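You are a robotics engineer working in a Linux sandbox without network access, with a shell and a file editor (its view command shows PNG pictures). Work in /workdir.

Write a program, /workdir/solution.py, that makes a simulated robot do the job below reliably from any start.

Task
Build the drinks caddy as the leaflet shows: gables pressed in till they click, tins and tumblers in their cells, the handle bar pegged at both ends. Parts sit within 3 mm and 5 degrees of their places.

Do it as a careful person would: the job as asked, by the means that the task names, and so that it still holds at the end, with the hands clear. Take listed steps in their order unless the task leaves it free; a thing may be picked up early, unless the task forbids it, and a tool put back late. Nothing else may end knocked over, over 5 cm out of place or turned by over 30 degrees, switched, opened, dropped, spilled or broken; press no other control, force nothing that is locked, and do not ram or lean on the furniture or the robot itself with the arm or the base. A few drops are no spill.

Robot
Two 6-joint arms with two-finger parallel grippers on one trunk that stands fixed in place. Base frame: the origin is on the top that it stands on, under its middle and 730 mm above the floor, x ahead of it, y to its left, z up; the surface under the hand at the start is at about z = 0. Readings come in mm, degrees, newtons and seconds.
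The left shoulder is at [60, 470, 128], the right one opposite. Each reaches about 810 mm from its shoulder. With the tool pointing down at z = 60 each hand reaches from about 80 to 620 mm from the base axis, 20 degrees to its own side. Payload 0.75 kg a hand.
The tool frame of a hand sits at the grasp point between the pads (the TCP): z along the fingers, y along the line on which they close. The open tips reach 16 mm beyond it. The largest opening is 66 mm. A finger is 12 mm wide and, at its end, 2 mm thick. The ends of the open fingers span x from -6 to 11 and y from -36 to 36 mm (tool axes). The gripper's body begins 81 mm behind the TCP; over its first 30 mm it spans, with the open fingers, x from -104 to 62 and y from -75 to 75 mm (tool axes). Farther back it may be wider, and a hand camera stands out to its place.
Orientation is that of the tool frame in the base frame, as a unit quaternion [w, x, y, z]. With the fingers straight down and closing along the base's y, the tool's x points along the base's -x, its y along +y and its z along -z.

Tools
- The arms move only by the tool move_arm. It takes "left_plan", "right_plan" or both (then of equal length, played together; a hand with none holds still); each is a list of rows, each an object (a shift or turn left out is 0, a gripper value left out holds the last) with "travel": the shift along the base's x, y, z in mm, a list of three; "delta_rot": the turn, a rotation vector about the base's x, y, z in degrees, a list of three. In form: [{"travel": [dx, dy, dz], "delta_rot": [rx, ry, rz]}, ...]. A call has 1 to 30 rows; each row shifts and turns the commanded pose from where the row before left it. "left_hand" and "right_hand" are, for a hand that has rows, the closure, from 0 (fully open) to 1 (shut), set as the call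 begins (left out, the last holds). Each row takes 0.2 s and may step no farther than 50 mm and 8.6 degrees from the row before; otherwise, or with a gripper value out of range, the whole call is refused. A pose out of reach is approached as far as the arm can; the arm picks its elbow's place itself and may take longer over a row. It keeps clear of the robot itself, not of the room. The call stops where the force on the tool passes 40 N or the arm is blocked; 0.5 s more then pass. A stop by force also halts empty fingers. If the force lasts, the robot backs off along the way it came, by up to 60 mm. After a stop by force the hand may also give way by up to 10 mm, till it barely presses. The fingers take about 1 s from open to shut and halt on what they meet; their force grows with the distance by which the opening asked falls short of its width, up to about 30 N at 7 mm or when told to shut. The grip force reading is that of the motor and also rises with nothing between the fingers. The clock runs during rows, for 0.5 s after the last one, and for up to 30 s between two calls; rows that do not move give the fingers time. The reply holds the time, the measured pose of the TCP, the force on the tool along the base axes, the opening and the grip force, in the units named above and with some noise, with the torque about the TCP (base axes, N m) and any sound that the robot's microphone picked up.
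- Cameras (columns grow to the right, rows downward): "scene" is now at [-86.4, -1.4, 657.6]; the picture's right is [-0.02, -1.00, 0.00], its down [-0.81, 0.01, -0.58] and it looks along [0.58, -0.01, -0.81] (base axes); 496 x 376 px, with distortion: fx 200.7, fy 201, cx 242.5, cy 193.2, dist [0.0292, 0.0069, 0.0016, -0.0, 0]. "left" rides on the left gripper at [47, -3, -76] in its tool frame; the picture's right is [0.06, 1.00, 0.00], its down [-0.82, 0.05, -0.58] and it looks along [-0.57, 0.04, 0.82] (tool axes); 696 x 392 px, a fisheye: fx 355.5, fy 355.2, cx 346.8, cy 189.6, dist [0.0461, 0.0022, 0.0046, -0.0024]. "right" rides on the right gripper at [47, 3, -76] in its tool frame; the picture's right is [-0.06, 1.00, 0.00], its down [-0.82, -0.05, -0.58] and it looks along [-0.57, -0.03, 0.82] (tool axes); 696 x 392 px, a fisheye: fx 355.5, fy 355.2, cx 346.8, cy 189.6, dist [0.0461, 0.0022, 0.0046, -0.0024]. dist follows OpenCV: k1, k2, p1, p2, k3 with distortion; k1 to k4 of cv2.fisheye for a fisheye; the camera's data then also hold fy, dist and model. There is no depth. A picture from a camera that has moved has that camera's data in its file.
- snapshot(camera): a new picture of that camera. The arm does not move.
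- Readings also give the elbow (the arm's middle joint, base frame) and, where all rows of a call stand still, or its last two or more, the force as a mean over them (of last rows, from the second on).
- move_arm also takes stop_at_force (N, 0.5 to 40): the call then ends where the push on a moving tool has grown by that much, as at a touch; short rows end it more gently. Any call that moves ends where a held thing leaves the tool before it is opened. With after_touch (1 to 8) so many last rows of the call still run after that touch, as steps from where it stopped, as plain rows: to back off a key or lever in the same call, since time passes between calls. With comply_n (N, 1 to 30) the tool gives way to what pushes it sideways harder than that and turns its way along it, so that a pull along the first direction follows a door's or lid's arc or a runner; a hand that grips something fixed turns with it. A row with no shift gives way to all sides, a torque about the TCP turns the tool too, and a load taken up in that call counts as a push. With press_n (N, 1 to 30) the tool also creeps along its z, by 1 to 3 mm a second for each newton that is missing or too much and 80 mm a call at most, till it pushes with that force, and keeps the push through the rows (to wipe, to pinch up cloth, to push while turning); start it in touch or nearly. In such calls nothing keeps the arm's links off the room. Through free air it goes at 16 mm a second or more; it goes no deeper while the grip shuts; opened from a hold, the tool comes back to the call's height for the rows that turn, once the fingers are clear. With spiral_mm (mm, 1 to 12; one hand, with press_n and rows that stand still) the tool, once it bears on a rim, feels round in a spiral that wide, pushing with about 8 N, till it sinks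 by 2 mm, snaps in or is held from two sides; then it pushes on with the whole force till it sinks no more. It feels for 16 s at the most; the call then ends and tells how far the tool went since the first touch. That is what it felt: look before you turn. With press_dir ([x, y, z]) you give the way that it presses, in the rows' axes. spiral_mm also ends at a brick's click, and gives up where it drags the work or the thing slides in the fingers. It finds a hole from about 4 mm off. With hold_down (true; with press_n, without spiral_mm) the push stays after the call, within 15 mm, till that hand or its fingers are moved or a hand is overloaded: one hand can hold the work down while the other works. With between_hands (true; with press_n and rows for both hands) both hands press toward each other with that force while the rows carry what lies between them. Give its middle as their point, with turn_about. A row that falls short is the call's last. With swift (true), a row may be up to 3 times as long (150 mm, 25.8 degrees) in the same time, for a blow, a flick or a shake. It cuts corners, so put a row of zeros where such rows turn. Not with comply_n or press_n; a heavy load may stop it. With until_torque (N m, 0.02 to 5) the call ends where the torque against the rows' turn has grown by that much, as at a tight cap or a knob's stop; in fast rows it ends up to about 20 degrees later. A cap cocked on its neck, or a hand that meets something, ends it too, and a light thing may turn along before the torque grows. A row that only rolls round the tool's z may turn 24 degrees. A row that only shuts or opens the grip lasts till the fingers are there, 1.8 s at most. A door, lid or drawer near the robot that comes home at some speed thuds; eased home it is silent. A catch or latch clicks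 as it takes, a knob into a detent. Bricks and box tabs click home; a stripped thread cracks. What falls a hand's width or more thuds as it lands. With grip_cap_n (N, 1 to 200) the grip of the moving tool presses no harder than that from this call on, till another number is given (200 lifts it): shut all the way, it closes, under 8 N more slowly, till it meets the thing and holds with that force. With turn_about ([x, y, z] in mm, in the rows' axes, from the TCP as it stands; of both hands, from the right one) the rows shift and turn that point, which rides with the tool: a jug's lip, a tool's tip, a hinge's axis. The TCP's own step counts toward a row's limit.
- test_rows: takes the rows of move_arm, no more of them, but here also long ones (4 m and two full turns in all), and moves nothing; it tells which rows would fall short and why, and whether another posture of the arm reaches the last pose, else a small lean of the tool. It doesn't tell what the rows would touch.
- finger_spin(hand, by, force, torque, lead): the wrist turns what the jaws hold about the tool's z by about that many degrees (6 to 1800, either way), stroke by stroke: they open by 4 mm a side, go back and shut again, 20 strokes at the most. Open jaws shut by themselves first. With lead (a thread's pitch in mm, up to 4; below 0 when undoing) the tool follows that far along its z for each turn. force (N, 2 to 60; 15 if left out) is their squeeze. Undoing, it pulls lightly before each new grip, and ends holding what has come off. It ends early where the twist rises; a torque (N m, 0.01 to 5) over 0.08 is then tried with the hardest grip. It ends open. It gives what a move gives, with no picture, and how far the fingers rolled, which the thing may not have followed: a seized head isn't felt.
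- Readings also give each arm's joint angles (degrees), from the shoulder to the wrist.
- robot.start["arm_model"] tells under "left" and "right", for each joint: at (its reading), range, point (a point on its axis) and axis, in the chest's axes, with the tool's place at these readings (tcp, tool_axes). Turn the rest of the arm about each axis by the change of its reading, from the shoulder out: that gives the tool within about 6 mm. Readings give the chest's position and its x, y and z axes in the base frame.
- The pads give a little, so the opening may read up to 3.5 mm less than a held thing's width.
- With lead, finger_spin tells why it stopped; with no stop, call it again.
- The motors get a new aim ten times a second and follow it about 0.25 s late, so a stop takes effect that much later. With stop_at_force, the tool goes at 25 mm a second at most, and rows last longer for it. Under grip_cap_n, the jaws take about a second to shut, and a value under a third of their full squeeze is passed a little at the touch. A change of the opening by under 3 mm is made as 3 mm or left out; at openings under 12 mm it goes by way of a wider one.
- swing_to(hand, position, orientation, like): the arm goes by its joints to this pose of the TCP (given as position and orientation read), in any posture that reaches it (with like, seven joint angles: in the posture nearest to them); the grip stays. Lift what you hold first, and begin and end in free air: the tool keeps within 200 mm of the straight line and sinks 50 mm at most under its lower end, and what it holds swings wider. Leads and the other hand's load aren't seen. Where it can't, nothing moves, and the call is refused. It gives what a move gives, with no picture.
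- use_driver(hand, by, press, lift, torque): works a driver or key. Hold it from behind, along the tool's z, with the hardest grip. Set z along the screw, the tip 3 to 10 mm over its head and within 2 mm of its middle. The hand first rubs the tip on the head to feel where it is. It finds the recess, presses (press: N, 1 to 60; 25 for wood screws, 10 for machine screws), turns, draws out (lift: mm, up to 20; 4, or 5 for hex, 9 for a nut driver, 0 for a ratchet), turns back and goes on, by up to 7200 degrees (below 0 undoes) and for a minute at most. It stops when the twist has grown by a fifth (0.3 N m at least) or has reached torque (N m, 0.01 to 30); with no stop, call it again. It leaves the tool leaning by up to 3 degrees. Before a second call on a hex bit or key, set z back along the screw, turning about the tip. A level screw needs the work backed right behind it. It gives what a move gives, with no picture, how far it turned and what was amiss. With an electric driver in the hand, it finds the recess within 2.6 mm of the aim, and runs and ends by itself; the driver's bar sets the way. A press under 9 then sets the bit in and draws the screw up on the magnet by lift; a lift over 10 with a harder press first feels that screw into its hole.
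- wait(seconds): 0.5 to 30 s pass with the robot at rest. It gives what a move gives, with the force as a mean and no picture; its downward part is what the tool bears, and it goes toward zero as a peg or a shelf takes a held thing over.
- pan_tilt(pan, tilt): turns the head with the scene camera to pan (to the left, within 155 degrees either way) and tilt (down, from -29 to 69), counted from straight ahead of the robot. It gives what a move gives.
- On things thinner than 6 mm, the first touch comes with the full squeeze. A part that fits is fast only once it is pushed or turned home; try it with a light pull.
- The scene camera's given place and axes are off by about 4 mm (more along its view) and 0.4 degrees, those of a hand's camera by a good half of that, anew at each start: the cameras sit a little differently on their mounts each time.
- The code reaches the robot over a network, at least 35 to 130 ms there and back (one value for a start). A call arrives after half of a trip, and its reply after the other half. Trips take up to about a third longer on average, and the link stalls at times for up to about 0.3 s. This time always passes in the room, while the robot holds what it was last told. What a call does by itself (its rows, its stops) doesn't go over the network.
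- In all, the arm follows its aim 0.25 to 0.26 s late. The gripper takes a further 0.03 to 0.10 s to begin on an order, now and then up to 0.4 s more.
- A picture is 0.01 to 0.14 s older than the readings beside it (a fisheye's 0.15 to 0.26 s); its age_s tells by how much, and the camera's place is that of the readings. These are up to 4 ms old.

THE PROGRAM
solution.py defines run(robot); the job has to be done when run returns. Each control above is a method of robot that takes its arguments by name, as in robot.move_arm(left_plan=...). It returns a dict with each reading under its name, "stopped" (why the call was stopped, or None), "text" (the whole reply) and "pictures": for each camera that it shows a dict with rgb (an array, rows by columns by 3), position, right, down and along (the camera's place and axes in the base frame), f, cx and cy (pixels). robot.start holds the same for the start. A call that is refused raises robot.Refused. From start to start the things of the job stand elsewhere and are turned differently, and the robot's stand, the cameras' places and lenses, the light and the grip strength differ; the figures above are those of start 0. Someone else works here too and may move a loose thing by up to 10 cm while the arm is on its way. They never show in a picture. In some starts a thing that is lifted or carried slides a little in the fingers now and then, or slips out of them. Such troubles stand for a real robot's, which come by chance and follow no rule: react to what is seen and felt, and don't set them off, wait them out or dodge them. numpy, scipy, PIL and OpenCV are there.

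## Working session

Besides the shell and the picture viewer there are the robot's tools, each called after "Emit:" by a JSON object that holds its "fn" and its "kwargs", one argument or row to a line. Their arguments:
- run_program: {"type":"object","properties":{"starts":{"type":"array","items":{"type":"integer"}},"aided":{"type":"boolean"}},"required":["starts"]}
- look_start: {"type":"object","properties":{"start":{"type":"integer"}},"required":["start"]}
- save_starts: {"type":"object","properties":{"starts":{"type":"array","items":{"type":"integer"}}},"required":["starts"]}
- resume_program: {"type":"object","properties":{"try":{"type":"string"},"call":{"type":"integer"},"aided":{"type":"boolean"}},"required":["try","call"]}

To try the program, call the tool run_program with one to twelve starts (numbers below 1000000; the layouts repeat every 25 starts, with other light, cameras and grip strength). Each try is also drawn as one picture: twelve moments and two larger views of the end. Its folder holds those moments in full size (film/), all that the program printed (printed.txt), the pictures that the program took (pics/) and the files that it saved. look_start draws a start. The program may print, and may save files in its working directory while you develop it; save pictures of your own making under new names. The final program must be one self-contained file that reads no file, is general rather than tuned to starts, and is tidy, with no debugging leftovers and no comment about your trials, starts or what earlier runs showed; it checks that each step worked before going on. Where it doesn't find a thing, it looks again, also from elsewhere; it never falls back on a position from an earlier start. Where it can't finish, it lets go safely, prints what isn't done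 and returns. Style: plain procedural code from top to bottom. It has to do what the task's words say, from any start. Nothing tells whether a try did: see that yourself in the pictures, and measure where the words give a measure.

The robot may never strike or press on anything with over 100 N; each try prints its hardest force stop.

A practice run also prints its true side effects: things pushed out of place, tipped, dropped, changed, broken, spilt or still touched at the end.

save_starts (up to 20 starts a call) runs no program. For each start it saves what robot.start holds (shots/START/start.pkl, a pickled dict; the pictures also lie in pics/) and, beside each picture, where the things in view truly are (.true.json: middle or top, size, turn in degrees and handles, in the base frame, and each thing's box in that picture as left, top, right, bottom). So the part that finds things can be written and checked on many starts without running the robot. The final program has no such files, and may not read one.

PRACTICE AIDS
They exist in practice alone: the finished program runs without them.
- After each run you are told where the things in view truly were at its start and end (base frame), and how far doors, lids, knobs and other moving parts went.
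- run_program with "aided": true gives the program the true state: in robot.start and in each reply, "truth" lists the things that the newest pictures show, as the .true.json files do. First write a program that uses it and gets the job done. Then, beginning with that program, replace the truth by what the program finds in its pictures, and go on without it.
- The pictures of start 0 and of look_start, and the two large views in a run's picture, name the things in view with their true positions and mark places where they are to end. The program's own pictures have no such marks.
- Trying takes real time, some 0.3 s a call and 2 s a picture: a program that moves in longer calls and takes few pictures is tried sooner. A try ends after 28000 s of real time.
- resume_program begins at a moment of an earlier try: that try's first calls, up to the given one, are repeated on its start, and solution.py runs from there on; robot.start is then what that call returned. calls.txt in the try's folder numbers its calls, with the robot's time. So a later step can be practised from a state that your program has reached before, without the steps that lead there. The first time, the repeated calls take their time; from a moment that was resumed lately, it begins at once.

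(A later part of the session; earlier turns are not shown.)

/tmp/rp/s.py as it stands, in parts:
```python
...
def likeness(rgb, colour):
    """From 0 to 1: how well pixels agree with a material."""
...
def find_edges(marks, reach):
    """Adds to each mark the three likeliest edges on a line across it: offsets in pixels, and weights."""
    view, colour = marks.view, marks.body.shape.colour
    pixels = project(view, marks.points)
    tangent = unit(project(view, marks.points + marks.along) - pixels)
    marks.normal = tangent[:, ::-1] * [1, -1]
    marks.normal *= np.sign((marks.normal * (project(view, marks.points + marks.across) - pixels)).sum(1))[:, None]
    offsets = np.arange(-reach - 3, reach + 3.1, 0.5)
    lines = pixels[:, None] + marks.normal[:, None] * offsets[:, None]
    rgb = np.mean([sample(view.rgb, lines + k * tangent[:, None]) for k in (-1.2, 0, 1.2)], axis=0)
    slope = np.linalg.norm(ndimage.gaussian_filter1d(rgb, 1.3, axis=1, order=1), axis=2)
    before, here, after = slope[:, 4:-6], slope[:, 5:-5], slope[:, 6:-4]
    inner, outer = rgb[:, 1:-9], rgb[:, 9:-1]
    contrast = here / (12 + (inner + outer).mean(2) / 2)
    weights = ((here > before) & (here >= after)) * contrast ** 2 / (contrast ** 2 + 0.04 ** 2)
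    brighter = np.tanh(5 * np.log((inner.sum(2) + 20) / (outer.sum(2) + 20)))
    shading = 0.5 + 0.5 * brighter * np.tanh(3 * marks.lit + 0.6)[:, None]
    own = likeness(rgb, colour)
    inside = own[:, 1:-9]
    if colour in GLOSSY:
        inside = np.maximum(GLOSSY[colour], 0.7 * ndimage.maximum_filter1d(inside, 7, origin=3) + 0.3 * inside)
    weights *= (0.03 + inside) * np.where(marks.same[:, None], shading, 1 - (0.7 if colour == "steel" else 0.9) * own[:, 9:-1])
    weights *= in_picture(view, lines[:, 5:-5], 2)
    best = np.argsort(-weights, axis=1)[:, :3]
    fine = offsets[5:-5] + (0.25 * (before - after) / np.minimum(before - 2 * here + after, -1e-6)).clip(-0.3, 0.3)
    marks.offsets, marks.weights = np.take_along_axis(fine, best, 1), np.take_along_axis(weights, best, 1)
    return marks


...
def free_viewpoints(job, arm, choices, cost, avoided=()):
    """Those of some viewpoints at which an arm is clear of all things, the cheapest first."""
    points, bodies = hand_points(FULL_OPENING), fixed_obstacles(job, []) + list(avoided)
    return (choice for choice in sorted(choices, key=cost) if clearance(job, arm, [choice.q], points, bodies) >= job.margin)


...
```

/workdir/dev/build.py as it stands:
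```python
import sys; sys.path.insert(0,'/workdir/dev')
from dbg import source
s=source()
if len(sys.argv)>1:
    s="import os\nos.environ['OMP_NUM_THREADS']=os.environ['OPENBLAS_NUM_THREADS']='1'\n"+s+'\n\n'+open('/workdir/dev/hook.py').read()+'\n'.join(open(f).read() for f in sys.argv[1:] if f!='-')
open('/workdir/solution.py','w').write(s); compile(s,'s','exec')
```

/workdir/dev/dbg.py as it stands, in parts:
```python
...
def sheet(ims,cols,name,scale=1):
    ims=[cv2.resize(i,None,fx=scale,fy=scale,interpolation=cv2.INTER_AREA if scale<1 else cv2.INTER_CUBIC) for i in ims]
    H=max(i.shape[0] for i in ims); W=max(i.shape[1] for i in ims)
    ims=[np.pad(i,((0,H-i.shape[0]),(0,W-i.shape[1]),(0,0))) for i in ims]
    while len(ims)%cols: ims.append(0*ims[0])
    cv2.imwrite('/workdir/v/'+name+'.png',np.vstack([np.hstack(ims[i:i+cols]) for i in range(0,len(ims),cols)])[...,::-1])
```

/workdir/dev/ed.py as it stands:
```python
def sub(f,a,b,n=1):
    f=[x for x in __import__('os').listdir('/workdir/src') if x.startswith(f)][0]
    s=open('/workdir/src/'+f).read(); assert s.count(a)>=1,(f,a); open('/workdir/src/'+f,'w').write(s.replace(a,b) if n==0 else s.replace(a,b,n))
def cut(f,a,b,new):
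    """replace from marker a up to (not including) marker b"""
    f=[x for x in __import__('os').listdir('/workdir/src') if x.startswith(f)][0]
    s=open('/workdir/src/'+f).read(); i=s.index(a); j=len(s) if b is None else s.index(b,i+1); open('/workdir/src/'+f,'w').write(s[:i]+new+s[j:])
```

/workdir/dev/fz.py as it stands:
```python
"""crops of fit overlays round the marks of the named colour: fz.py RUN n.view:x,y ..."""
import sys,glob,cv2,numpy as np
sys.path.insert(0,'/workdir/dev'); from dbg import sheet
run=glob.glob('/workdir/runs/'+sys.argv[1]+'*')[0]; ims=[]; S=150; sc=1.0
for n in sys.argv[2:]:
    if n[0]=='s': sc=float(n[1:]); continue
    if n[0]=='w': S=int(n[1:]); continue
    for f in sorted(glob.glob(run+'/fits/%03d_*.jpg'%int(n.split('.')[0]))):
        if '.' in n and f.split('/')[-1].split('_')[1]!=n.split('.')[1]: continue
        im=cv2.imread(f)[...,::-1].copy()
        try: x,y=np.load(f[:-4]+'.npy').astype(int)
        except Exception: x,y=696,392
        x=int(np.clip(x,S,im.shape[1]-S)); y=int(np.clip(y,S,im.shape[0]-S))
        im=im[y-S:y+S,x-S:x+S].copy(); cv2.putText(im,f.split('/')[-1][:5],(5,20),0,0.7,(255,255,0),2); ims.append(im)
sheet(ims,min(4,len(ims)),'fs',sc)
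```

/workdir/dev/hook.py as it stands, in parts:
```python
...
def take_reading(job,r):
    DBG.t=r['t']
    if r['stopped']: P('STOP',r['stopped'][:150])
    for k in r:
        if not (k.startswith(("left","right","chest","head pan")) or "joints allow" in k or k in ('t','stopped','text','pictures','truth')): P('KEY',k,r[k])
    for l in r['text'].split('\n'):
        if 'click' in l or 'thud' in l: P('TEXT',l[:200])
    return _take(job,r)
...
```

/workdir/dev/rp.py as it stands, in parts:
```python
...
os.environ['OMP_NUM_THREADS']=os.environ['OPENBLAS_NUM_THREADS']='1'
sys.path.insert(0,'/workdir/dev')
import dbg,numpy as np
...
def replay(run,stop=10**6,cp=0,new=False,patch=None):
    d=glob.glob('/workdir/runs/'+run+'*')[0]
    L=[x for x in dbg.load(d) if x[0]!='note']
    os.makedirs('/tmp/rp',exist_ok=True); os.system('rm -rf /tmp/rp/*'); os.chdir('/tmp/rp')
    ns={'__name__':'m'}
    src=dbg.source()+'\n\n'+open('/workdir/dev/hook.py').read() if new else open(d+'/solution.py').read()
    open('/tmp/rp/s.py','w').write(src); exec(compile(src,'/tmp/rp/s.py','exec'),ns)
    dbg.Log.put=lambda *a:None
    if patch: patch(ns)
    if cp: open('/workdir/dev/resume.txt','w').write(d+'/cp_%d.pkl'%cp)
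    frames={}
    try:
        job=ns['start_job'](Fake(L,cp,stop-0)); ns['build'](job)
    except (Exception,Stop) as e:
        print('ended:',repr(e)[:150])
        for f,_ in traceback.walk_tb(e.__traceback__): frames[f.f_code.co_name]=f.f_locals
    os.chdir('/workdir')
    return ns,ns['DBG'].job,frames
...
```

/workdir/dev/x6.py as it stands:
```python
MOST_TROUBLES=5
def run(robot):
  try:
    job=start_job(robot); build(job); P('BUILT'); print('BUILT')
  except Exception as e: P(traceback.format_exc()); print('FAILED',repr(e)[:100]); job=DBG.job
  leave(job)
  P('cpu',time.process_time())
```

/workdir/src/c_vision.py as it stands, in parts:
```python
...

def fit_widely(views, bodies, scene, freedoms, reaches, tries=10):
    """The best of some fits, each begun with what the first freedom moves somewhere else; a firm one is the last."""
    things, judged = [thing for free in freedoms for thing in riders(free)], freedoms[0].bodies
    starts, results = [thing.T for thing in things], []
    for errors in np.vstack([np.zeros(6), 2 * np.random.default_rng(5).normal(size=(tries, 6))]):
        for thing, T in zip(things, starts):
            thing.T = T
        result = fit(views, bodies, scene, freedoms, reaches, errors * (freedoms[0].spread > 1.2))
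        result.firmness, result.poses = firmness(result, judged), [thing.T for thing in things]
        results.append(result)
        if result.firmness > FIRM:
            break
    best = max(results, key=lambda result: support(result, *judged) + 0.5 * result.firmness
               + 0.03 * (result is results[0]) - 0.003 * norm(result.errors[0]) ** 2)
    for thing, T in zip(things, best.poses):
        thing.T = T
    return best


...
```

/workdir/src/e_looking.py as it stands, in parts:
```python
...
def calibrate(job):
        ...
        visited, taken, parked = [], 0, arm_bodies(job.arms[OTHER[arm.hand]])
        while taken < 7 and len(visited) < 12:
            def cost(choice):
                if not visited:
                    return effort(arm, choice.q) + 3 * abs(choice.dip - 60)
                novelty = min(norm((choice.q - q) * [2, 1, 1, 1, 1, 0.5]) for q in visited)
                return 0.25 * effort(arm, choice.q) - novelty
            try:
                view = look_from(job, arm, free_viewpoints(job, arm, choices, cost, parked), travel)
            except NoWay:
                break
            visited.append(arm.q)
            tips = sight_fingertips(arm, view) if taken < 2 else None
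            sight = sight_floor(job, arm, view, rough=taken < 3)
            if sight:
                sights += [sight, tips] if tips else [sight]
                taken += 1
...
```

```bash
cd /workdir && python - <<'EOF'
import sys; sys.path.insert(0,'dev')
from ed import *
sub('e','free_viewpoints(job, arm, choices, cost, parked), travel)','free_viewpoints(job, arm, choices, cost, parked))')
EOF
./lg 034_start101 "walls" 4;  ./lg 034_start101 "==== peg" 60 | grep -v -E "checkpoint| at "; tail -5 runs/034_start101/calls.txt
```

```text
[53 128] walls [750 600 890] [('floor', ([250., 9., 12])), ('plate ', ([226., 261., 0])), ('rail r', ([210., -256., -0])), ('bar', ([444., -29., 8])), ('orange', ([451., 
[53 128] left [-0.72 -0.44 -0.15 2.43 2.11 -2.63] [-0.86 0.85 -3.7 -0.11 0.09 0.1 ] [-0.02 1.26 0.23 0.04 -0.05 0.03 0.12 1.15 0.4 0.08 0.2 0.13 0.47 0.59 -3.08 0.26 0.31
[53 128] right [-0.01 0.13 0.45 0.43 1.1 0.38] [0.07 1.37 -4.84 -0.02 0.12 0.21] [-0.02 1.26 0.25 -0.07 0.22 0.05 0.12 1.15 0.39 0.08 0.2 0.13 0.77 0.42 -1.69 -0.22 0.1 0
[53 128] checkpoint 53
[544 1006] ==== peg
[546 1013] fit 119 confirm pe:25 all:25 err 0.9 firm 0.03
[546 1013] TROUBLE peg the peg is gone from its place ['take', 'confirm']
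[546 1013] ==== peg
[549 1022] fit 120 confirm pe:71 all:71 err 0.4 firm 0.49
[551 1025] fit 121 confirm pe:73 all:73 err 0.4 firm 0.37
[551 1025] grasp peg right 16 [257.5 -288.1 38.2] lean 1 tool [-0.34 0.37 -0.86]
[556 1033] got [0.1 -0.1 -0.7 0.1 0.1 0 ] 13.9
[563 1053] fit 122 measure_hold pe:38 all:75 err 0.9 firm 0.12
[563 1053] held moved [2.2 -0.2 -1.5 -0.2 0 -0.1] floor [-0.3 -0.1 -0 ] 
[567 1059] fit 123 measure_hold pe:50 all:79 err 1.4 firm 0.19
[567 1059] held moved [-0.3 -0.1 0.1 0.2 -0.1 -0 ] floor [0.1 -0.1 -0.4] 
[575 1072] fit 124 measure_hold pe:47 all:83 err 1.3 firm 0.23
[575 1072] held moved [-0.3 0.1 0.2 0.2 0.8 -0 ] floor [-0.1 -0.1 0 ] 
[579 1081] fit 125 confirm all:79 err 1.2 firm 0.72
[579 1081] after [252 3 -135]
[579 1081] ==== peg
[585 1093] patch [378 -295 25] peg (([376., -290., 25]), ([-0.01, 0 , 1 ]))
[587 1104] fit 126 confirm pe:52 all:52 err 0.5 firm 0.16
[589 1107] fit 127 confirm pe:50 all:50 err 0.8 firm 0.06
[589 1107] grasp peg right 16 [375.1 -289.7 23.3] lean 0 tool [-0.24 0.67 -0.71]
[594 1115] got [0.2 0.8 2 -0 0 0 ] 13.9
[602 1144] fit 128 measure_hold pe:30 all:76 err 1.3 firm 0.23
[602 1144] held moved [-0.8 -0.1 -1.4 0 -0.8 -0 ] floor [-0.1 -0.7 -1 ] 
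[603 1144] fit 129 measure_hold pe:25 all:75 err 1.3 firm 0.09
[603 1144] held moved [-0.1 -0 -0.3 0.1 -0.2 -0 ] floor [-0.2 0.1 -0.8] 
[607 1154] fit 130 measure_hold pe:30 all:75 err 1.3 firm 0.17
[607 1154] held moved [0.2 0 0.5 0.2 0.4 -0 ] floor [0.1 -0.2 0.5] 
[613 1165] fit 131 measure_hold pe:26 all:73 err 1.2 firm 0.03
[613 1165] held moved [0.1 0 0.1 0.1 0.2 0 ] floor [-0.2 0.1 0.3] 
[616 1174] fit 132 confirm all:82 err 0.9 firm 0.77
[616 1174] after [253 2 -135]
[622 1191] fit 133 confirm all:80 err 1.8 firm 0.73
[622 1191] seats [('peg', [0.1, 0.2, -0.2]), ('peg', [0.1, 0.0, -1.2])]
[622 1191] BUILT
[623 1197] cpu 144.758556555
619 1186.9 s move_arm
620 1187.0 s snapshot
621 1190.7 s move_arm
622 1190.8 s snapshot
623 1196.9 s move_arm
```

```bash
cd /workdir && python dev/fz.py 034_start101 119 120 122 127 128 w110 s1.5
```

```text
(no output)
```

View /workdir/v/fs.png

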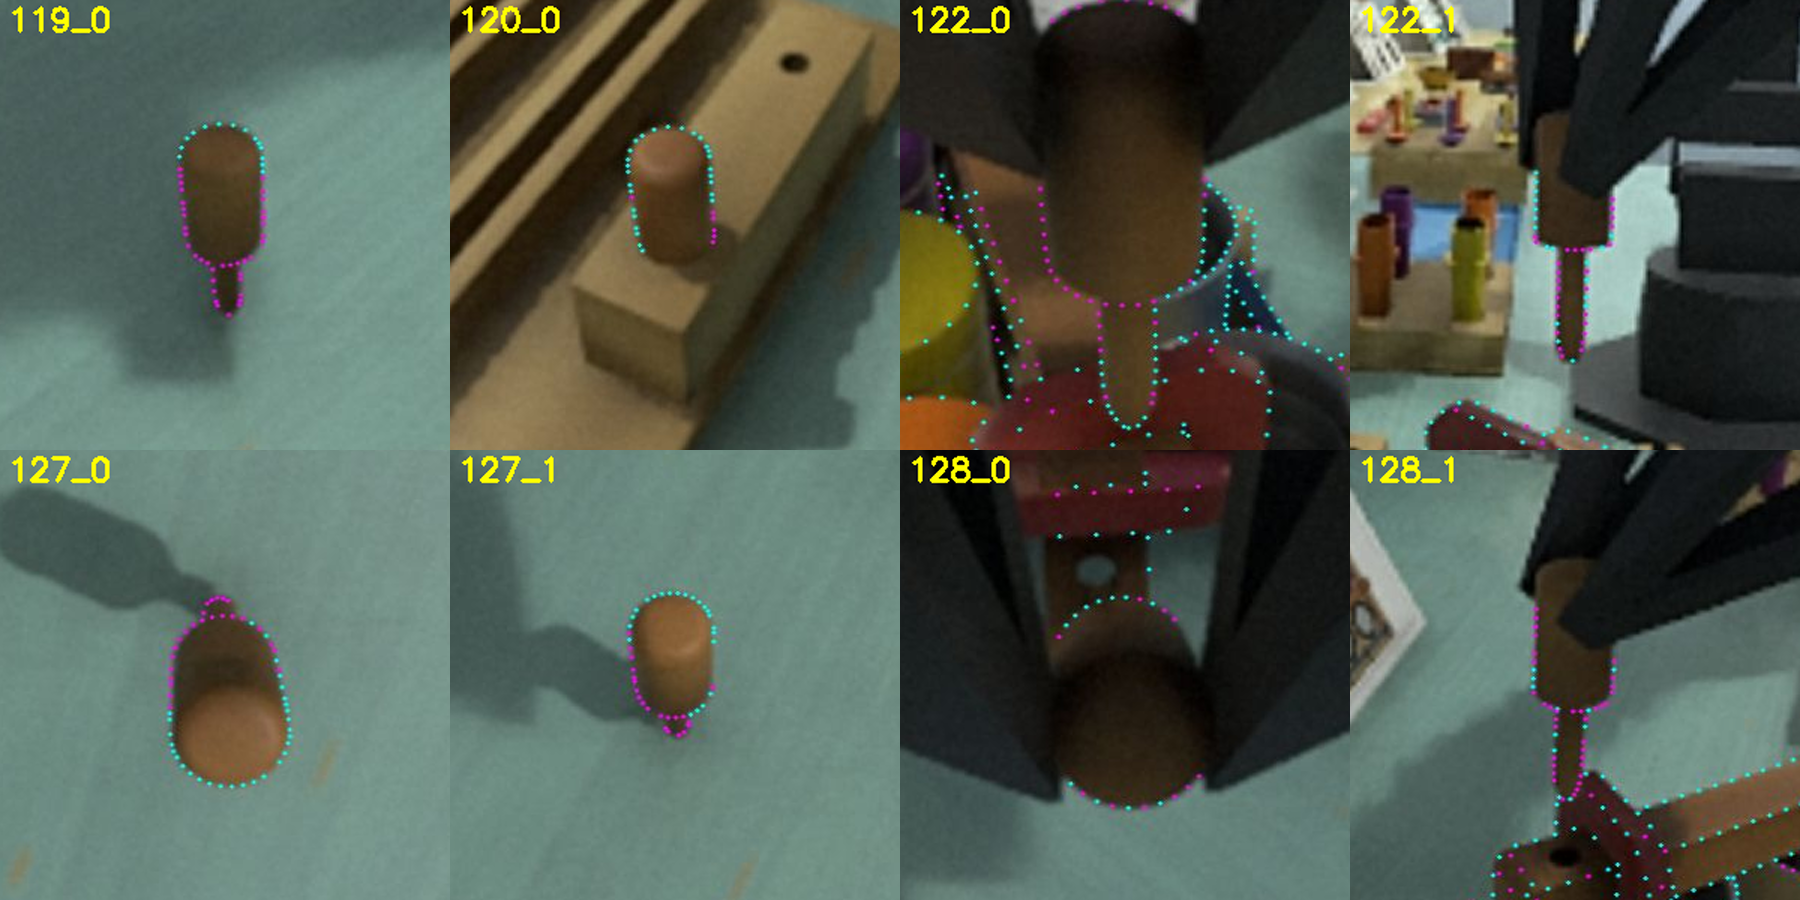

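```bash
cd /workdir && sed -n '/^COLOURS/,/^def table_gains/p' src/c_vision.py | head -70; grep -n '"peg"\|"bar"' src/b_shapes.py
```

```text
90:    "bar": make_shape("brown", [np.vstack([box(x, x, -r, r, -r, r)[:4] for x, r in BAR_SECTIONS])]),
91:    "peg": make_shape("peg", [round_piece((8, 0), (8, 23), (7.8, 24), (7.2, 25), (6.2, 25.7), (5, 26), sides=16),
```

```bash
cd /workdir && sed -n '1,/^def freedom/p' src/c_vision.py | sed -n '/^[A-Z_]* = /,$p' | sed -n '1,75p'
```

```text
HUES = {"table": (-0.23, -0.07), "wood": (0.13, -0.44), "brown": (0.34, -0.56), "peg": (0.33, -0.54),
        "red": (0.9, -0.2), "blue": (-0.5, 0.36), "orange": (0.6, -0.95), "yellow": (0.06, -1.3), "purple": (0.5, 0.66)}
LOOK_ALIKES = {"wood": ("brown", "peg"), "brown": ("wood", "peg", "orange"), "peg": ("brown", "orange"),
               "steel": ("orange", "yellow", "purple"), "dark steel": ("steel", "orange", "yellow", "purple")}
GLOSSY = {"steel": 0.6, "orange": 0, "yellow": 0, "purple": 0}  # their rims mirror; so much counts with any colour


def likeness(rgb, colour):
    """From 0 to 1: how well pixels agree with a material."""
    if colour == "black":
        return 1 / (1 + (rgb[..., 1] / 50) ** 4)
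    if colour == "dark steel":
        return likeness(rgb, "steel") / (1 + (rgb[..., 1] / 95) ** 6)
    if colour == "steel":
        tolerance = 0.06 + 0.16 / (1 + (rgb[..., 1:2] / 60) ** 8)
        return 1 / (1 + ((((hue_of(rgb) - (-0.02, 0.03)) / tolerance) ** 2).sum(-1) / 4) ** 2)
    usual = np.array(HUES[colour])
    size, way = norm(usual), unit(usual)
    miss = hue_of(rgb) - usual
    along = miss @ way
    spread = (along / np.where(along > 0, 0.4 * size, 0.24 * size)) ** 2
    spread += (miss @ [-way[1], way[0]] / (0.04 + 0.07 * size)) ** 2
    if colour == "peg":
        spread += (np.minimum(0, miss @ [1, 0.35]) / 0.033) ** 2 + (30 / (rgb[..., 1] + 1)) ** 4
    return 1 / (1 + (spread / 4) ** 2)


def table_gains(view, bodies):
    """The gains that give the bare table its usual hue; None where too little of it shows."""
    height, width = view.rgb.shape[:2]
    pixels = np.stack(np.meshgrid(np.arange(6, width, 12), np.arange(6, height, 12)), -1).reshape(-1, 2)
    rays = rays_through(view, pixels)
    ground = view.T[:3, 3] - rays * view.T[2, 3] / np.minimum(rays[:, 2:], -1e-3)
    rgb = sample(cv2.blur(view.rgb, (5, 5)), pixels)
    bare = (ground[:, 0] > 60) & (ground[:, 0] < 500) & (np.abs(ground[:, 1]) < 420)
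    bare &= (cast(bodies + view.screens, view.T[:3, 3], rays)[1] < 0) & (rgb[:, 1] > 55) & (rgb[:, 1] < 230)
    bare &= np.linalg.norm(hue_of(rgb) - HUES["table"], axis=1) < 0.22
    if bare.sum() < 40:
        return None
    red, blue = np.exp(1.06 * (HUES["table"] - np.median(hue_of(rgb[bare]), axis=0)))
    return np.array([red, 1, blue], np.float32) * 120 / np.median(rgb[bare, 1])


# ---------------------------------------------------------------- fitting shapes to edges

FIRM = 0.35


def freedom(spread, bodies=(), views=(), frame=None):
```

```bash
cd /workdir && ls runs/034_start101 | grep cp_ | tr '\n' ' '; cat > /tmp/t.py <<'EOF'
import sys; sys.path.insert(0,'/workdir/dev')
from rp import *
R=[]
def patch(ns):
    f=ns['fit_widely']
    def g(views,bodies,*a,**k):
        r=f(views,bodies,*a,**k)
        for m in r.marks:
            if m.body.kind=='peg':
                px=ns['project'](m.view,m.points)-2*m.normal
                rgb=ns['sample'](m.view.rgb,px); R.append((rgb,m.hits))
        return r
    ns['fit_widely']=g
ns,job,fr=replay('034_start101',cp=544,patch=patch)
import cv2
im=np.full((600,700,3),255,np.uint8)
def at(h): return int(250+h[0]*500),int(100-h[1]*500)
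hs=np.stack(np.meshgrid((np.arange(700)-250)/500,(100-np.arange(600))/500),-1)
print(ns['hue_of'].__code__.co_consts)
for rgb,h in R:
    for c,hh,k in zip(rgb,ns['hue_of'](rgb),h): cv2.circle(im,at(hh),2,(0,160,0) if k else (255,0,255),-1)
for k,v in ns['HUES'].items(): cv2.putText(im,'+'+k,(at(v)[0]-7,at(v)[1]+5),0,0.6,(0,0,0),2)
cv2.imwrite('/workdir/v/a.png',im)
print(np.percentile(np.vstack([r[0][~r[1]] for r in R])[:,1],[5,25,50,75,95]))
EOF
python /tmp/t.py; grep -n "def hue_of" -A4 src/c_vision.py
```

```text
cp_112.pkl cp_148.pkl cp_183.pkl cp_212.pkl cp_240.pkl cp_290.pkl cp_324.pkl cp_365.pkl cp_398.pkl cp_431.pkl cp_464.pkl cp_503.pkl cp_53.pkl cp_544.pkl cp_546.pkl cp_579.pkl cp_616.pkl cp_84.pkl Trying again: the peg is gone from its place.
('Red and blue against green, which shade leaves about the same.', 6, Ellipsis, None, 2, 1)
[ 31.42  45.51  75.09 122.05 127.33]
52:def hue_of(rgb):
53-    """Red and blue against green, which shade leaves about the same."""
54-    logs = np.log(rgb + 6)
55-    return logs[..., ::2] - logs[..., 1:2]
56-
```

View /workdir/v/a.png

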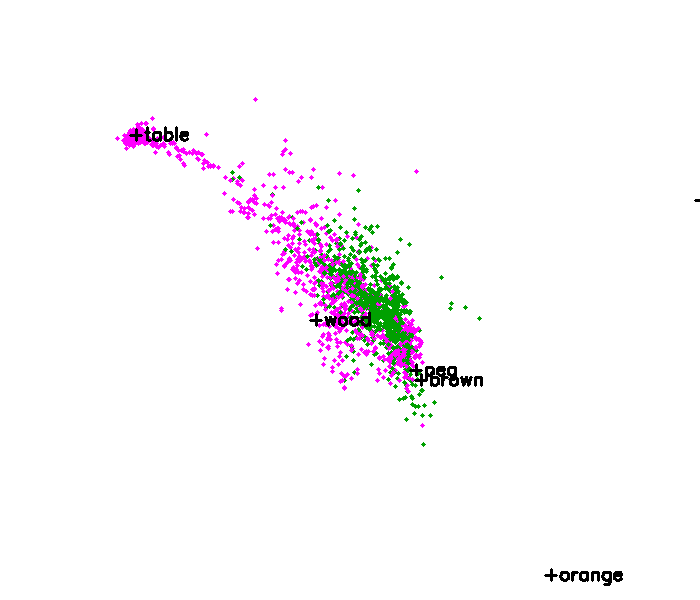

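```bash
cd /workdir && python - <<'EOF'
import sys; sys.path.insert(0,'dev')
from ed import *
sub('c','''    weights *= (0.03 + inside) * np.where(''','''    elif colour == "peg":
        shaded = likeness(rgb, "wood")
        inside = np.maximum(inside, 0.7 * shaded[:, 1:-9] * (1 - shaded[:, 9:-1]))
    weights *= (0.03 + inside) * np.where(''')
EOF
cat > /tmp/t.py <<'EOF'
import sys; sys.path.insert(0,'/workdir/dev')
from rp import *
for cp in (544,546,579): 
  ns,job,fr=replay('034_start101',cp=cp,new=True); os.system('grep -E "fit|held" /tmp/rp/log.txt|head -12')
EOF
python /tmp/t.py
```

```text
ended: NameError("name 'os' is not defined")
ended: NameError("name 'os' is not defined")
ended: NameError("name 'os' is not defined")
```

```bash
cd /workdir && sed -i "s|src=dbg.source()+|src='import os\\\\n'+dbg.source()+|" dev/rp.py && sed -i 's/(544,546,579)/(544,546)/' /tmp/t.py && python /tmp/t.py
```

```text
[2 1013] fit 1 confirm pe:87 all:87 err 1.2 firm 0.85
[3 1022] fit 1 confirm pe:71 all:71 err 0.4 firm 0.49
[5 1025] fit 2 confirm pe:73 all:73 err 0.4 firm 0.37
[17 1053] fit 3 measure_hold pe:66 all:81 err 0.9 firm 0.33
[17 1053]   held moved [ 2.3 -0.2 -1.6 -0.2  0.2 -0.1] floor [-0.3 -0.2  0. ] 
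[21 1059] fit 4 measure_hold pe:70 all:83 err 1.4 firm 0.48
[21 1059]   held moved [-0.4 -0.   0.1  0.   0.2 -0.1] floor [ 0.2 -0.  -0.5] 
ended: Stop('diverged at 548: snapshot vs move_arm')
ended: Stop('diverged at 574: move_arm vs snapshot')
```

```bash
cd /workdir && python dev/build.py dev/x6.py && df -h . | tail -1 && du -sh runs
```

```text
/dev/vda        252G  3.0G   79G   4% /
1.3G	runs
```

Emit:
{"fn": "run_program", "kwargs": {
  "starts": [102,103,104,105,106,107]
}}

```text
start 102: the program ran to its end; ended at 1138 s after 594 calls; force stops 0; side effects: none; picture: runs/035_start102/film.png
truly, at the start (base frame, mm): caddy floor middle [283.0, 25.0, 6.0], turned -92.0 degrees; divider middle [329.0, 314.0, 41.0], turned -96.0 degrees; side rail middle [202.0, -231.0, 35.0], turned -93.0 degrees; handle peg middle [372.0, -210.0, 26.0], turned -68.0 degrees; divider middle [325.0, 269.0, 41.0], turned -96.0 degrees; side rail middle [247.0, -233.0, 35.0], turned -93.0 degrees; handle peg middle [340.0, -268.0, 40.0], turned 87.0 degrees; middle rail middle [292.0, -236.0, 35.0], turned -93.0 degrees; handle bar middle [407.0, 47.0, 8.0], turned -89.0 degrees; orange powder tin middle [509.0, 313.0, 44.0], turned -83.0 degrees; steel tumbler middle [484.0, -56.0, 42.0], turned 22.0 degrees; lemon powder tin middle [469.0, 234.0, 44.0], turned -17.0 degrees; steel tumbler middle [429.0, -144.0, 42.0], turned 75.0 degrees; berry powder tin middle [544.0, 400.0, 44.0], turned 131.0 degrees; steel tumbler middle [566.0, -322.0, 42.0], turned 78.0 degrees; gable middle [338.0, 403.0, 89.0], turned -96.0 degrees
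truly, at the end (base frame, mm): caddy floor middle [210.0, 18.0, 6.0], turned -117.0 degrees; divider middle [195.0, -12.0, 32.0], turned -117.0 degrees; side rail middle [269.0, -12.0, 37.0], turned -117.0 degrees; handle peg middle [159.0, -81.0, 148.0], turned 11.0 degrees; divider middle [225.0, 47.0, 32.0], turned 63.0 degrees; side rail middle [152.0, 48.0, 37.0], turned -117.0 degrees; handle peg middle [262.0, 116.0, 148.0], turned 37.0 degrees; middle rail middle [210.0, 18.0, 37.0], turned -117.0 degrees; handle bar middle [210.0, 18.0, 140.0], turned -118.0 degrees; orange powder tin middle [152.0, -27.0, 56.0], turned -143.0 degrees; steel tumbler middle [271.0, 63.0, 54.0], turned 108.0 degrees; lemon powder tin middle [182.0, 32.0, 56.0], turned -149.0 degrees; steel tumbler middle [211.0, -54.0, 54.0], turned -124.0 degrees; berry powder tin middle [212.0, 91.0, 56.0], turned -63.0 degrees; steel tumbler middle [241.0, 3.0, 54.0], turned 173.0 degrees; gable middle [256.0, 107.0, 80.0], turned -117.0 degrees
Trying again: the caddy is not where it was.
BUILT

start 103: the program ran to its end; ended at 442 s after 204 calls; force stops 1, the hardest at 40 N; side effects: none; picture: runs/035_start103/film.png
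truly, at the start (base frame, mm): caddy floor middle [261.0, 191.0, 6.0], turned -124.0 degrees; divider middle [307.0, 467.0, 41.0], turned -67.0 degrees; side rail middle [155.0, -90.0, 35.0], turned -79.0 degrees; handle peg middle [395.0, -49.0, 26.0], turned 154.0 degrees; divider middle [324.0, 426.0, 41.0], turned -67.0 degrees; side rail middle [199.0, -82.0, 35.0], turned -79.0 degrees; handle peg middle [310.0, -116.0, 40.0], turned -130.0 degrees; middle rail middle [243.0, -73.0, 35.0], turned -79.0 degrees; handle bar middle [457.0, 204.0, 8.0], turned 102.0 degrees; orange powder tin middle [476.0, 465.0, 44.0], turned 164.0 degrees; steel tumbler middle [487.0, 22.0, 42.0], turned 85.0 degrees; lemon powder tin middle [487.0, 377.0, 44.0], turned -165.0 degrees; steel tumbler middle [413.0, -175.0, 42.0], turned 83.0 degrees; berry powder tin middle [473.0, 617.0, 44.0], turned 138.0 degrees; steel tumbler middle [619.0, -128.0, 42.0], turned -111.0 degrees; gable middle [272.0, 550.0, 89.0], turned -67.0 degrees
truly, at the end (base frame, mm): caddy floor middle [124.0, 136.0, 6.0], turned -160.0 degrees; divider middle [155.0, 148.0, 32.0], turned 20.0 degrees; side rail middle [155.0, -90.0, 35.0], turned -79.0 degrees; handle peg middle [395.0, -49.0, 26.0], turned 154.0 degrees; divider middle [92.0, 125.0, 32.0], turned -160.0 degrees; side rail middle [199.0, -82.0, 35.0], turned -79.0 degrees; handle peg middle [310.0, -116.0, 40.0], turned -130.0 degrees; middle rail middle [243.0, -73.0, 35.0], turned -79.0 degrees; handle bar middle [457.0, 204.0, 8.0], turned 102.0 degrees; orange powder tin middle [476.0, 465.0, 44.0], turned 164.0 degrees; steel tumbler middle [487.0, 22.0, 42.0], turned 85.0 degrees; lemon powder tin middle [487.0, 377.0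, 44.0], turned -165.0 degrees; steel tumbler middle [413.0, -175.0, 42.0], turned 83.0 degrees; berry powder tin middle [473.0, 617.0, 44.0], turned 138.0 degrees; steel tumbler middle [620.0, -127.0, 42.0], turned -111.0 degrees; gable middle [217.0, 170.0, 80.0], turned -160.0 degrees
Trying again: the left arm was stopped on its way.
Trying again: the caddy is not where it was.
Trying again: the left arm finds no free way.
Trying again: the gable is gone from its place.
Trying again: no arm can get at the gable.
FAILED Trouble('no arm can get at the gable')

start 104: the program ran to its end; ended at 1048 s after 570 calls; force stops 0; side effects: none; picture: runs/035_start104/film.png
truly, at the start (base frame, mm): caddy floor middle [259.0, 29.0, 6.0], turned 92.0 degrees; divider middle [233.0, 284.0, 41.0], turned -109.0 degrees; side rail middle [176.0, -250.0, 35.0], turned -69.0 degrees; handle peg middle [261.0, -150.0, 18.0], turned 9.0 degrees; divider middle [218.0, 241.0, 41.0], turned -109.0 degrees; side rail middle [218.0, -233.0, 35.0], turned -69.0 degrees; handle peg middle [289.0, -206.0, 40.0], turned 167.0 degrees; middle rail middle [259.0, -217.0, 35.0], turned -69.0 degrees; handle bar middle [415.0, 70.0, 8.0], turned -70.0 degrees; orange powder tin middle [401.0, 252.0, 44.0], turned 42.0 degrees; steel tumbler middle [423.0, -167.0, 42.0], turned -59.0 degrees; lemon powder tin middle [484.0, 267.0, 44.0], turned 179.0 degrees; steel tumbler middle [444.0, -256.0, 42.0], turned 145.0 degrees; berry powder tin middle [441.0, 484.0, 44.0], turned 121.0 degrees; steel tumbler middle [430.0, -388.0, 42.0], turned 12.0 degrees; gable middle [261.0, 369.0, 89.0], turned -109.0 degrees
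truly, at the end (base frame, mm): caddy floor middle [213.0, 43.0, 6.0], turned 62.0 degrees; divider middle [228.0, 72.0, 32.0], turned 62.0 degrees; side rail middle [154.0, 75.0, 37.0], turned 62.0 degrees; handle peg middle [261.0, -148.0, 18.0], turned 9.0 degrees; divider middle [196.0, 14.0, 32.0], turned 62.0 degrees; side rail middle [271.0, 12.0, 37.0], turned -118.0 degrees; handle peg middle [290.0, -221.0, 18.0], turned -159.0 degrees; middle rail middle [212.0, 43.0, 37.0], turned 62.0 degrees; handle bar middle [214.0, 45.0, 140.0], turned -118.0 degrees; orange powder tin middle [152.0, 0.0, 56.0], turned 5.0 degrees; steel tumbler middle [272.0, 85.0, 54.0], turned -48.0 degrees; lemon powder tin middle [184.0, 59.0, 56.0], turned 137.0 degrees; steel tumbler middle [242.0, 28.0, 54.0], turned -169.0 degrees; berry powder tin middle [214.0, 117.0, 56.0], turned 85.0 degrees; steel tumbler middle [210.0, -30.0, 54.0], turned -109.0 degrees; gable middle [260.0, 131.0, 80.0], turned -118.0 degrees
Trying again: the fingers met something on their way to the middle rail.
Trying again: the tumbler is off its place.
Trying again: the peg is gone from its place.
Trying again: no arm can get at the peg.
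Trying again: no arm can get at the peg.
Trying again: no arm can get at the peg.
Trying again: no arm can get at the peg.
FAILED Trouble('no arm can get at the peg')

start 105: the program ran to its end; ended at 697 s after 429 calls; force stops 0; side effects: none; picture: runs/035_start105/film.png
truly, at the start (base frame, mm): caddy floor middle [263.0, 2.0, 6.0], turned 1.0 degrees; divider middle [165.0, 247.0, 41.0], turned -66.0 degrees; side rail middle [210.0, -261.0, 35.0], turned -97.0 degrees; handle peg middle [352.0, -249.0, 40.0], turned 83.0 degrees; divider middle [184.0, 206.0, 41.0], turned -66.0 degrees; side rail middle [254.0, -267.0, 35.0], turned -97.0 degrees; handle peg middle [305.0, -403.0, 26.0], turned 176.0 degrees; middle rail middle [299.0, -272.0, 35.0], turned -97.0 degrees; handle bar middle [417.0, -42.0, 8.0], turned -95.0 degrees; orange powder tin middle [330.0, 212.0, 44.0], turned -76.0 degrees; steel tumbler middle [491.0, -187.0, 42.0], turned 90.0 degrees; lemon powder tin middle [407.0, 220.0, 44.0], turned -96.0 degrees; steel tumbler middle [496.0, -278.0, 42.0], turned -127.0 degrees; berry powder tin middle [408.0, 324.0, 44.0], turned -31.0 degrees; steel tumbler middle [461.0, -449.0, 42.0], turned -74.0 degrees; gable middle [128.0, 329.0, 89.0], turned -66.0 degrees
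truly, at the end (base frame, mm): caddy floor middle [252.0, -1.0, 6.0], turned 68.0 degrees; divider middle [373.0, 428.0, 31.0], turned 146.0 degrees; side rail middle [210.0, -261.0, 35.0], turned -97.0 degrees; handle peg middle [352.0, -249.0, 40.0], turned 83.0 degrees; divider middle [240.0, -32.0, 32.0], turned 68.0 degrees; side rail middle [254.0, -267.0, 35.0], turned -97.0 degrees; handle peg middle [305.0, -403.0, 26.0], turned 176.0 degrees; middle rail middle [299.0, -272.0, 35.0], turned -97.0 degrees; handle bar middle [417.0, -42.0, 8.0], turned -95.0 degrees; orange powder tin middle [330.0, 212.0, 44.0], turned -76.0 degrees; steel tumbler middle [491.0, -187.0, 42.0], turned 90.0 degrees; lemon powder tin middle [407.0, 220.0, 44.0], turned -96.0 degrees; steel tumbler middle [496.0, -278.0, 42.0], turned -127.0 degrees; berry powder tin middle [408.0, 324.0, 44.0], turned -31.0 degrees; steel tumbler middle [461.0, -449.0, 42.0], turned -74.0 degrees; gable middle [128.0, 330.0, 89.0], turned -66.0 degrees
Trying again: the divider does not go in.
Trying again: the divider does not go in.
Trying again: the divider does not go in.
Trying again: the divider does not go in.
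Trying again: the divider does not go in.
FAILED Trouble('the divider does not go in')

start 106: the program ran to its end; ended at 948 s after 466 calls; force stops 0; side effects: none; picture: runs/035_start106/film.png
truly, at the start (base frame, mm): caddy floor middle [232.0, 62.0, 6.0], turned -164.0 degrees; divider middle [264.0, 326.0, 41.0], turned -95.0 degrees; side rail middle [130.0, -234.0, 35.0], turned -58.0 degrees; handle peg middle [261.0, -128.0, 26.0], turned -9.0 degrees; divider middle [260.0, 281.0, 41.0], turned -95.0 degrees; side rail middle [168.0, -211.0, 35.0], turned -58.0 degrees; handle peg middle [261.0, -213.0, 40.0], turned 9.0 degrees; middle rail middle [206.0, -187.0, 35.0], turned -58.0 degrees; handle bar middle [436.0, 51.0, 8.0], turned -96.0 degrees; orange powder tin middle [469.0, 362.0, 44.0], turned 112.0 degrees; steel tumbler middle [494.0, -163.0, 42.0], turned 179.0 degrees; lemon powder tin middle [434.0, 270.0, 44.0], turned -156.0 degrees; steel tumbler middle [409.0, -244.0, 42.0], turned 146.0 degrees; berry powder tin middle [271.0, 530.0, 44.0], turned 39.0 degrees; steel tumbler middle [578.0, -259.0, 42.0], turned 158.0 degrees; gable middle [272.0, 416.0, 89.0], turned -95.0 degrees
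truly, at the end (base frame, mm): caddy floor middle [194.0, 61.0, 6.0], turned -92.0 degrees; divider middle [196.0, 94.0, 32.0], turned -92.0 degrees; side rail middle [334.0, -16.0, 3.0], turned 58.0 degrees; handle peg middle [261.0, -128.0, 26.0], turned -9.0 degrees; divider middle [193.0, 28.0, 32.0], turned -92.0 degrees; side rail middle [261.0, 59.0, 37.0], turned -92.0 degrees; handle peg middle [260.0, -213.0, 40.0], turned 9.0 degrees; middle rail middle [195.0, 61.0, 37.0], turned -92.0 degrees; handle bar middle [436.0, 51.0, 8.0], turned -96.0 degrees; orange powder tin middle [469.0, 362.0, 44.0], turned 112.0 degrees; steel tumbler middle [494.0, -163.0, 42.0], turned 179.0 degrees; lemon powder tin middle [434.0, 270.0, 44.0], turned -156.0 degrees; steel tumbler middle [409.0, -244.0, 42.0], turned 146.0 degrees; berry powder tin middle [271.0, 530.0, 44.0], turned 39.0 degrees; steel tumbler middle [578.0, -259.0, 42.0], turned 158.0 degrees; gable middle [198.0, 161.0, 80.0], turned 88.0 degrees
Trying again: no arm can take the side rail to its place.
Trying again: no arm can take the side rail to its place.
Trying again: no arm can take the side rail to its place.
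Trying again: the side rail is gone from its place.
Trying again: no arm can get at the side rail.
FAILED Trouble('no arm can get at the side rail')

start 107: the program ran to its end; ended at 250 s after 106 calls; force stops 0; side effects: none; picture: runs/035_start107/film.png
truly, at the start (base frame, mm): caddy floor middle [194.0, 34.0, 6.0], turned 171.0 degrees; divider middle [198.0, 267.0, 41.0], turned -115.0 degrees; side rail middle [185.0, -266.0, 35.0], turned -95.0 degrees; handle peg middle [308.0, -206.0, 18.0], turned 170.0 degrees; divider middle [179.0, 226.0, 41.0], turned -115.0 degrees; side rail middle [229.0, -270.0, 35.0], turned -95.0 degrees; handle peg middle [329.0, -334.0, 40.0], turned -66.0 degrees; middle rail middle [274.0, -274.0, 35.0], turned -95.0 degrees; handle bar middle [460.0, 6.0, 8.0], turned -76.0 degrees; orange powder tin middle [393.0, 188.0, 44.0], turned 159.0 degrees; steel tumbler middle [451.0, -187.0, 42.0], turned 64.0 degrees; lemon powder tin middle [477.0, 198.0, 44.0], turned -84.0 degrees; steel tumbler middle [552.0, -295.0, 42.0], turned -117.0 degrees; berry powder tin middle [400.0, 305.0, 44.0], turned -62.0 degrees; steel tumbler middle [450.0, -337.0, 42.0], turned -73.0 degrees; gable middle [237.0, 348.0, 89.0], turned -115.0 degrees
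truly, at the end (base frame, mm): caddy floor middle [233.0, 19.0, 6.0], turned -112.0 degrees; divider middle [203.0, 263.0, 41.0], turned -115.0 degrees; side rail middle [185.0, -266.0, 35.0], turned -95.0 degrees; handle peg middle [308.0, -206.0, 18.0], turned 170.0 degrees; divider middle [221.0, -11.0, 32.0], turned -111.0 degrees; side rail middle [229.0, -270.0, 35.0], turned -95.0 degrees; handle peg middle [329.0, -334.0, 40.0], turned -66.0 degrees; middle rail middle [274.0, -274.0, 35.0], turned -95.0 degrees; handle bar middle [460.0, 6.0, 8.0], turned -76.0 degrees; orange powder tin middle [393.0, 188.0, 44.0], turned 159.0 degrees; steel tumbler middle [451.0, -187.0, 42.0], turned 64.0 degrees; lemon powder tin middle [477.0, 198.0, 44.0], turned -84.0 degrees; steel tumbler middle [552.0, -295.0, 42.0], turned -117.0 degrees; berry powder tin middle [400.0, 305.0, 44.0], turned -62.0 degrees; steel tumbler middle [450.0, -337.0, 42.0], turned -73.0 degrees; gable middle [236.0, 348.0, 89.0], turned -115.0 degrees
Trying again: the divider slipped out of the fingers.
Trying again: no arm can get at the divider.
Trying again: no arm can get at the divider.
Trying again: no arm can get at the divider.
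Trying again: no arm can get at the divider.
FAILED Trouble('no arm can get at the divider')
```

```bash
cd /workdir; cat > tr <<'EOF'
#!/bin/bash
# tr RUN [before] [after] : context of troubles
f=$(ls -d /workdir/runs/$1*|head -1)/log.txt
grep -v -E "joints allow|^ +|checkpoint|^$" $f | sed -e 's/  */ /g' -e 's/\.\([] ]\)/\1/g' -e 's/\[ /[/g' -e 's/array//g' | cut -c1-150 | grep -m ${4:-3} -B ${2:-5} -A ${3:-2} TROUBLE
EOF
chmod +x tr; ./tr 035_start102 6 6; echo; ./tr 035_start103 7 3 5; echo;  ./tr 035_start107 9 6 2
```

```text
[218 454] fit 51 confirm ra:53 si:81 si:74 all:68 err 1.6 firm 0.54
[220 457] fit 52 confirm ra:51 si:82 si:92 all:72 err 2.2 firm 0.53
[220 457] grasp side rail right 6 [202.1 -228.3 8.9] lean 0 tool [0 0 -1]
[225 465] got [-0 0 -0.3 -0 -0.2 0 ] 5.1
[230 476] fit 53 measure_hold si:80 all:35 err 2.2 firm 0.57
[230 476] held moved [-3 -0 -2.1 0.2 0 0.1] floor [3.5 -2.9 -0.1] 
[230 476] TROUBLE side rail the caddy is not where it was ['set_in', 'arrive']
[230 476] ==== side rail
[245 503] fit 54 measure_hold si:87 all:84 err 1.0 firm 0.79
[245 503] held moved [2.4 -0 -2.5 0.4 -0.4 0.2] floor [0.3 -0.3 0 ] 
[246 505] at 66 [-0.7 0.9 66.8 -0.1 0.1 0.2] [0.3 3.2 3.6]
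[247 507] at 33 [-0.6 0.5 33.1 -0.1 0.2 0.1] [1.6 4 3.6]
[249 507] fit 55 measure_hold si:86 all:84 err 1.0 firm 0.68

[111 245] fit 31 confirm pl:48 ga:72 ga:63 all:61 err 1.7 firm 0.51
[113 248] fit 32 confirm pl:38 ga:76 ga:70 all:57 err 0.8 firm 0.41
[113 248] grasp gable left 6 [287.6 506 21 ] lean 0 tool [0 -0 -1]
[118 257] got [-0.1 0 -0.8 0 -0.1 0 ] 4.9
[120 265] STOP stopped in row 27 (left hand): the force on the tool passed its limit at 40 N (the readings are from after the stop); the commanded pos
[120 265] KEY stops so far 1, the hardest at 40 N
[120 265] KEY stopped in row 27 (left hand) the force on the tool passed its limit at 40 N (the readings are from after the stop); the commanded pose 
[120 265] TROUBLE gable the left arm was stopped on its way ['set_in', 'arrive', 'reach', 'travel']
[120 265] ==== gable
[121 267] KEY stops so far 1, the hardest at 40 N
[122 272] KEY stops so far 1, the hardest at 40 N
[124 272] fit 33 measure_hold ga:6 all:5 err 1.0 firm 0.00
[124 272] held moved [0.5 -0 0.1 0.4 -4.1 -0.2] floor [3.7 1.6 -0.6] 
[124 272] TROUBLE gable the caddy is not where it was ['set_in', 'arrive']
[124 272] ==== gable
[125 277] KEY stops so far 1, the hardest at 40 N
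[126 283] KEY stops so far 1, the hardest at 40 N
--
[147 317] KEY stops so far 1, the hardest at 40 N
[148 318] KEY stops so far 1, the hardest at 40 N
[148 318] got [-0.5 0 -0.1 0 -0.1 0 ] 5.3
[149 320] KEY stops so far 1, the hardest at 40 N
[150 323] KEY stops so far 1, the hardest at 40 N
[150 323] handover from right
[151 325] KEY stops so far 1, the hardest at 40 N
[151 325] TROUBLE gable the left arm finds no free way ['hand_over', 'hand_over', 'travel', 'route']
[152 331] KEY stops so far 1, the hardest at 40 N
[153 334] KEY stops so far 1, the hardest at 40 N
[154 336] KEY stops so far 1, the hardest at 40 N
--
[184 401] KEY stops so far 1, the hardest at 40 N
[185 404] KEY stops so far 1, the hardest at 40 N
[186 404] fit 41 confirm all:74 err 0.5 firm 0.70
[186 404] after [122 134 20]
[186 404] ==== gable
[187 408] KEY stops so far 1, the hardest at 40 N
[188 408] fit 42 confirm ga:0 all:0 err 0.4 firm 0.00
[188 408] TROUBLE gable the gable is gone from its place ['take', 'confirm']
[188 408] ==== gable
[189 412] KEY stops so far 1, the hardest at 40 N
[190 415] KEY stops so far 1, the hardest at 40 N
--
[194 420] KEY stops so far 1, the hardest at 40 N
[195 422] KEY stops so far 1, the hardest at 40 N
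[197 423] KEY stops so far 1, the hardest at 40 N
[198 424] KEY stops so far 1, the hardest at 40 N
[200 429] KEY stops so far 1, the hardest at 40 N
[202 434] KEY stops so far 1, the hardest at 40 N
[203 434] patch [518 -229 25] gable (([507., -267., 2]), ([0.58, 0.82, 0 ]))
[203 434] TROUBLE gable no arm can get at the gable []
[203 434] ==== gable
[203 434] TROUBLE gable no arm can get at the gable []
[203 434] Traceback (most recent call last):

[86 216] fit 24 confirm fl:80 di:62 all:76 err 1.4 firm 0.58
[86 216] after [234 20 69]
[86 216] ==== divider
[88 221] fit 25 confirm pl:39 di:68 ga:81 ga:76 all:69 err 1.1 firm 0.50
[90 227] fit 26 confirm pl:39 di:75 ga:53 ga:84 all:59 err 1.1 firm 0.38
[90 227] grasp divider left 6 [196.2 266 19.9] lean 0 tool [-0.45 0.21 -0.87]
[95 235] got [0.4 0 0 0 0.1 0 ] 5.1
[96 238] STOP stopped in row 6 (left hand): the held thing left the tool; the commanded pose is now the measured one
[96 238] KEY stopped in row 6 (left hand) the held thing left the tool; the commanded pose is now the measured one
[96 238] TROUBLE divider the divider slipped out of the fingers ['take', 'go', 'follow', 'send']
[96 238] ==== divider
[106 250] TROUBLE divider no arm can get at the divider []
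[106 250] ==== divider
[106 250] TROUBLE divider no arm can get at the divider []
[106 250] ==== divider
[106 250] TROUBLE divider no arm can get at the divider []
[106 250] ==== divider
[106 250] TROUBLE divider no arm can get at the divider []
```

```bash
cd /workdir && sed -i 's/or "joints allow" in k or/or "joints allow" in k or k.startswith("stop") or/' dev/hook.py && sed -i 's/joints allow|/joints allow|KEY stop|/' tr lg && grep -h after runs/035_start102/log.txt | tr '\n' ' '; ls runs/035_start102/fits/053* ; python - <<'EOF'
import sys; sys.path.insert(0,'/workdir/dev')
from dbg import *
import glob
def rd(p): return cv2.imread(glob.glob(p)[0])[...,::-1]
sheet([rd('/workdir/runs/035_start102/fits/053_%d*.jpg'%i) for i in (0,1)]+[rd('/workdir/runs/035_start103/fits/033_%d*.jpg'%i) for i in (0,1)],2,'a',0.6)
EOF
```

```text
[85 203] after [ 215.   39. -119.] [115 255] after [ 214.   40. -119.] [146 314] after [ 215.   39. -119.] [187 391] after [ 215.   39. -119.] [216 450] after [ 215.   40. -119.] [258 521] after [ 210.   19. -117.] [285 568] after [ 210.   19. -117.] [317 630] after [ 209.   18. -117.] [349 690] after [ 210.   18. -117.] [382 759] after [ 210.   18. -117.] [422 821] after [ 209.   18. -117.] [455 881] after [ 209.   18. -117.] [486 928] after [ 210.   19. -117.] [526 1007] after [ 210.   18. -117.] [559 1068] after [ 210.   19. -117.] [588 1118] after [ 210.   18. -117.] runs/035_start102/fits/053_0_measure_hold.jpg
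runs/035_start102/fits/053_0_measure_hold.npy
runs/035_start102/fits/053_1_measure_hold.jpg
runs/035_start102/fits/053_1_measure_hold.npy
```

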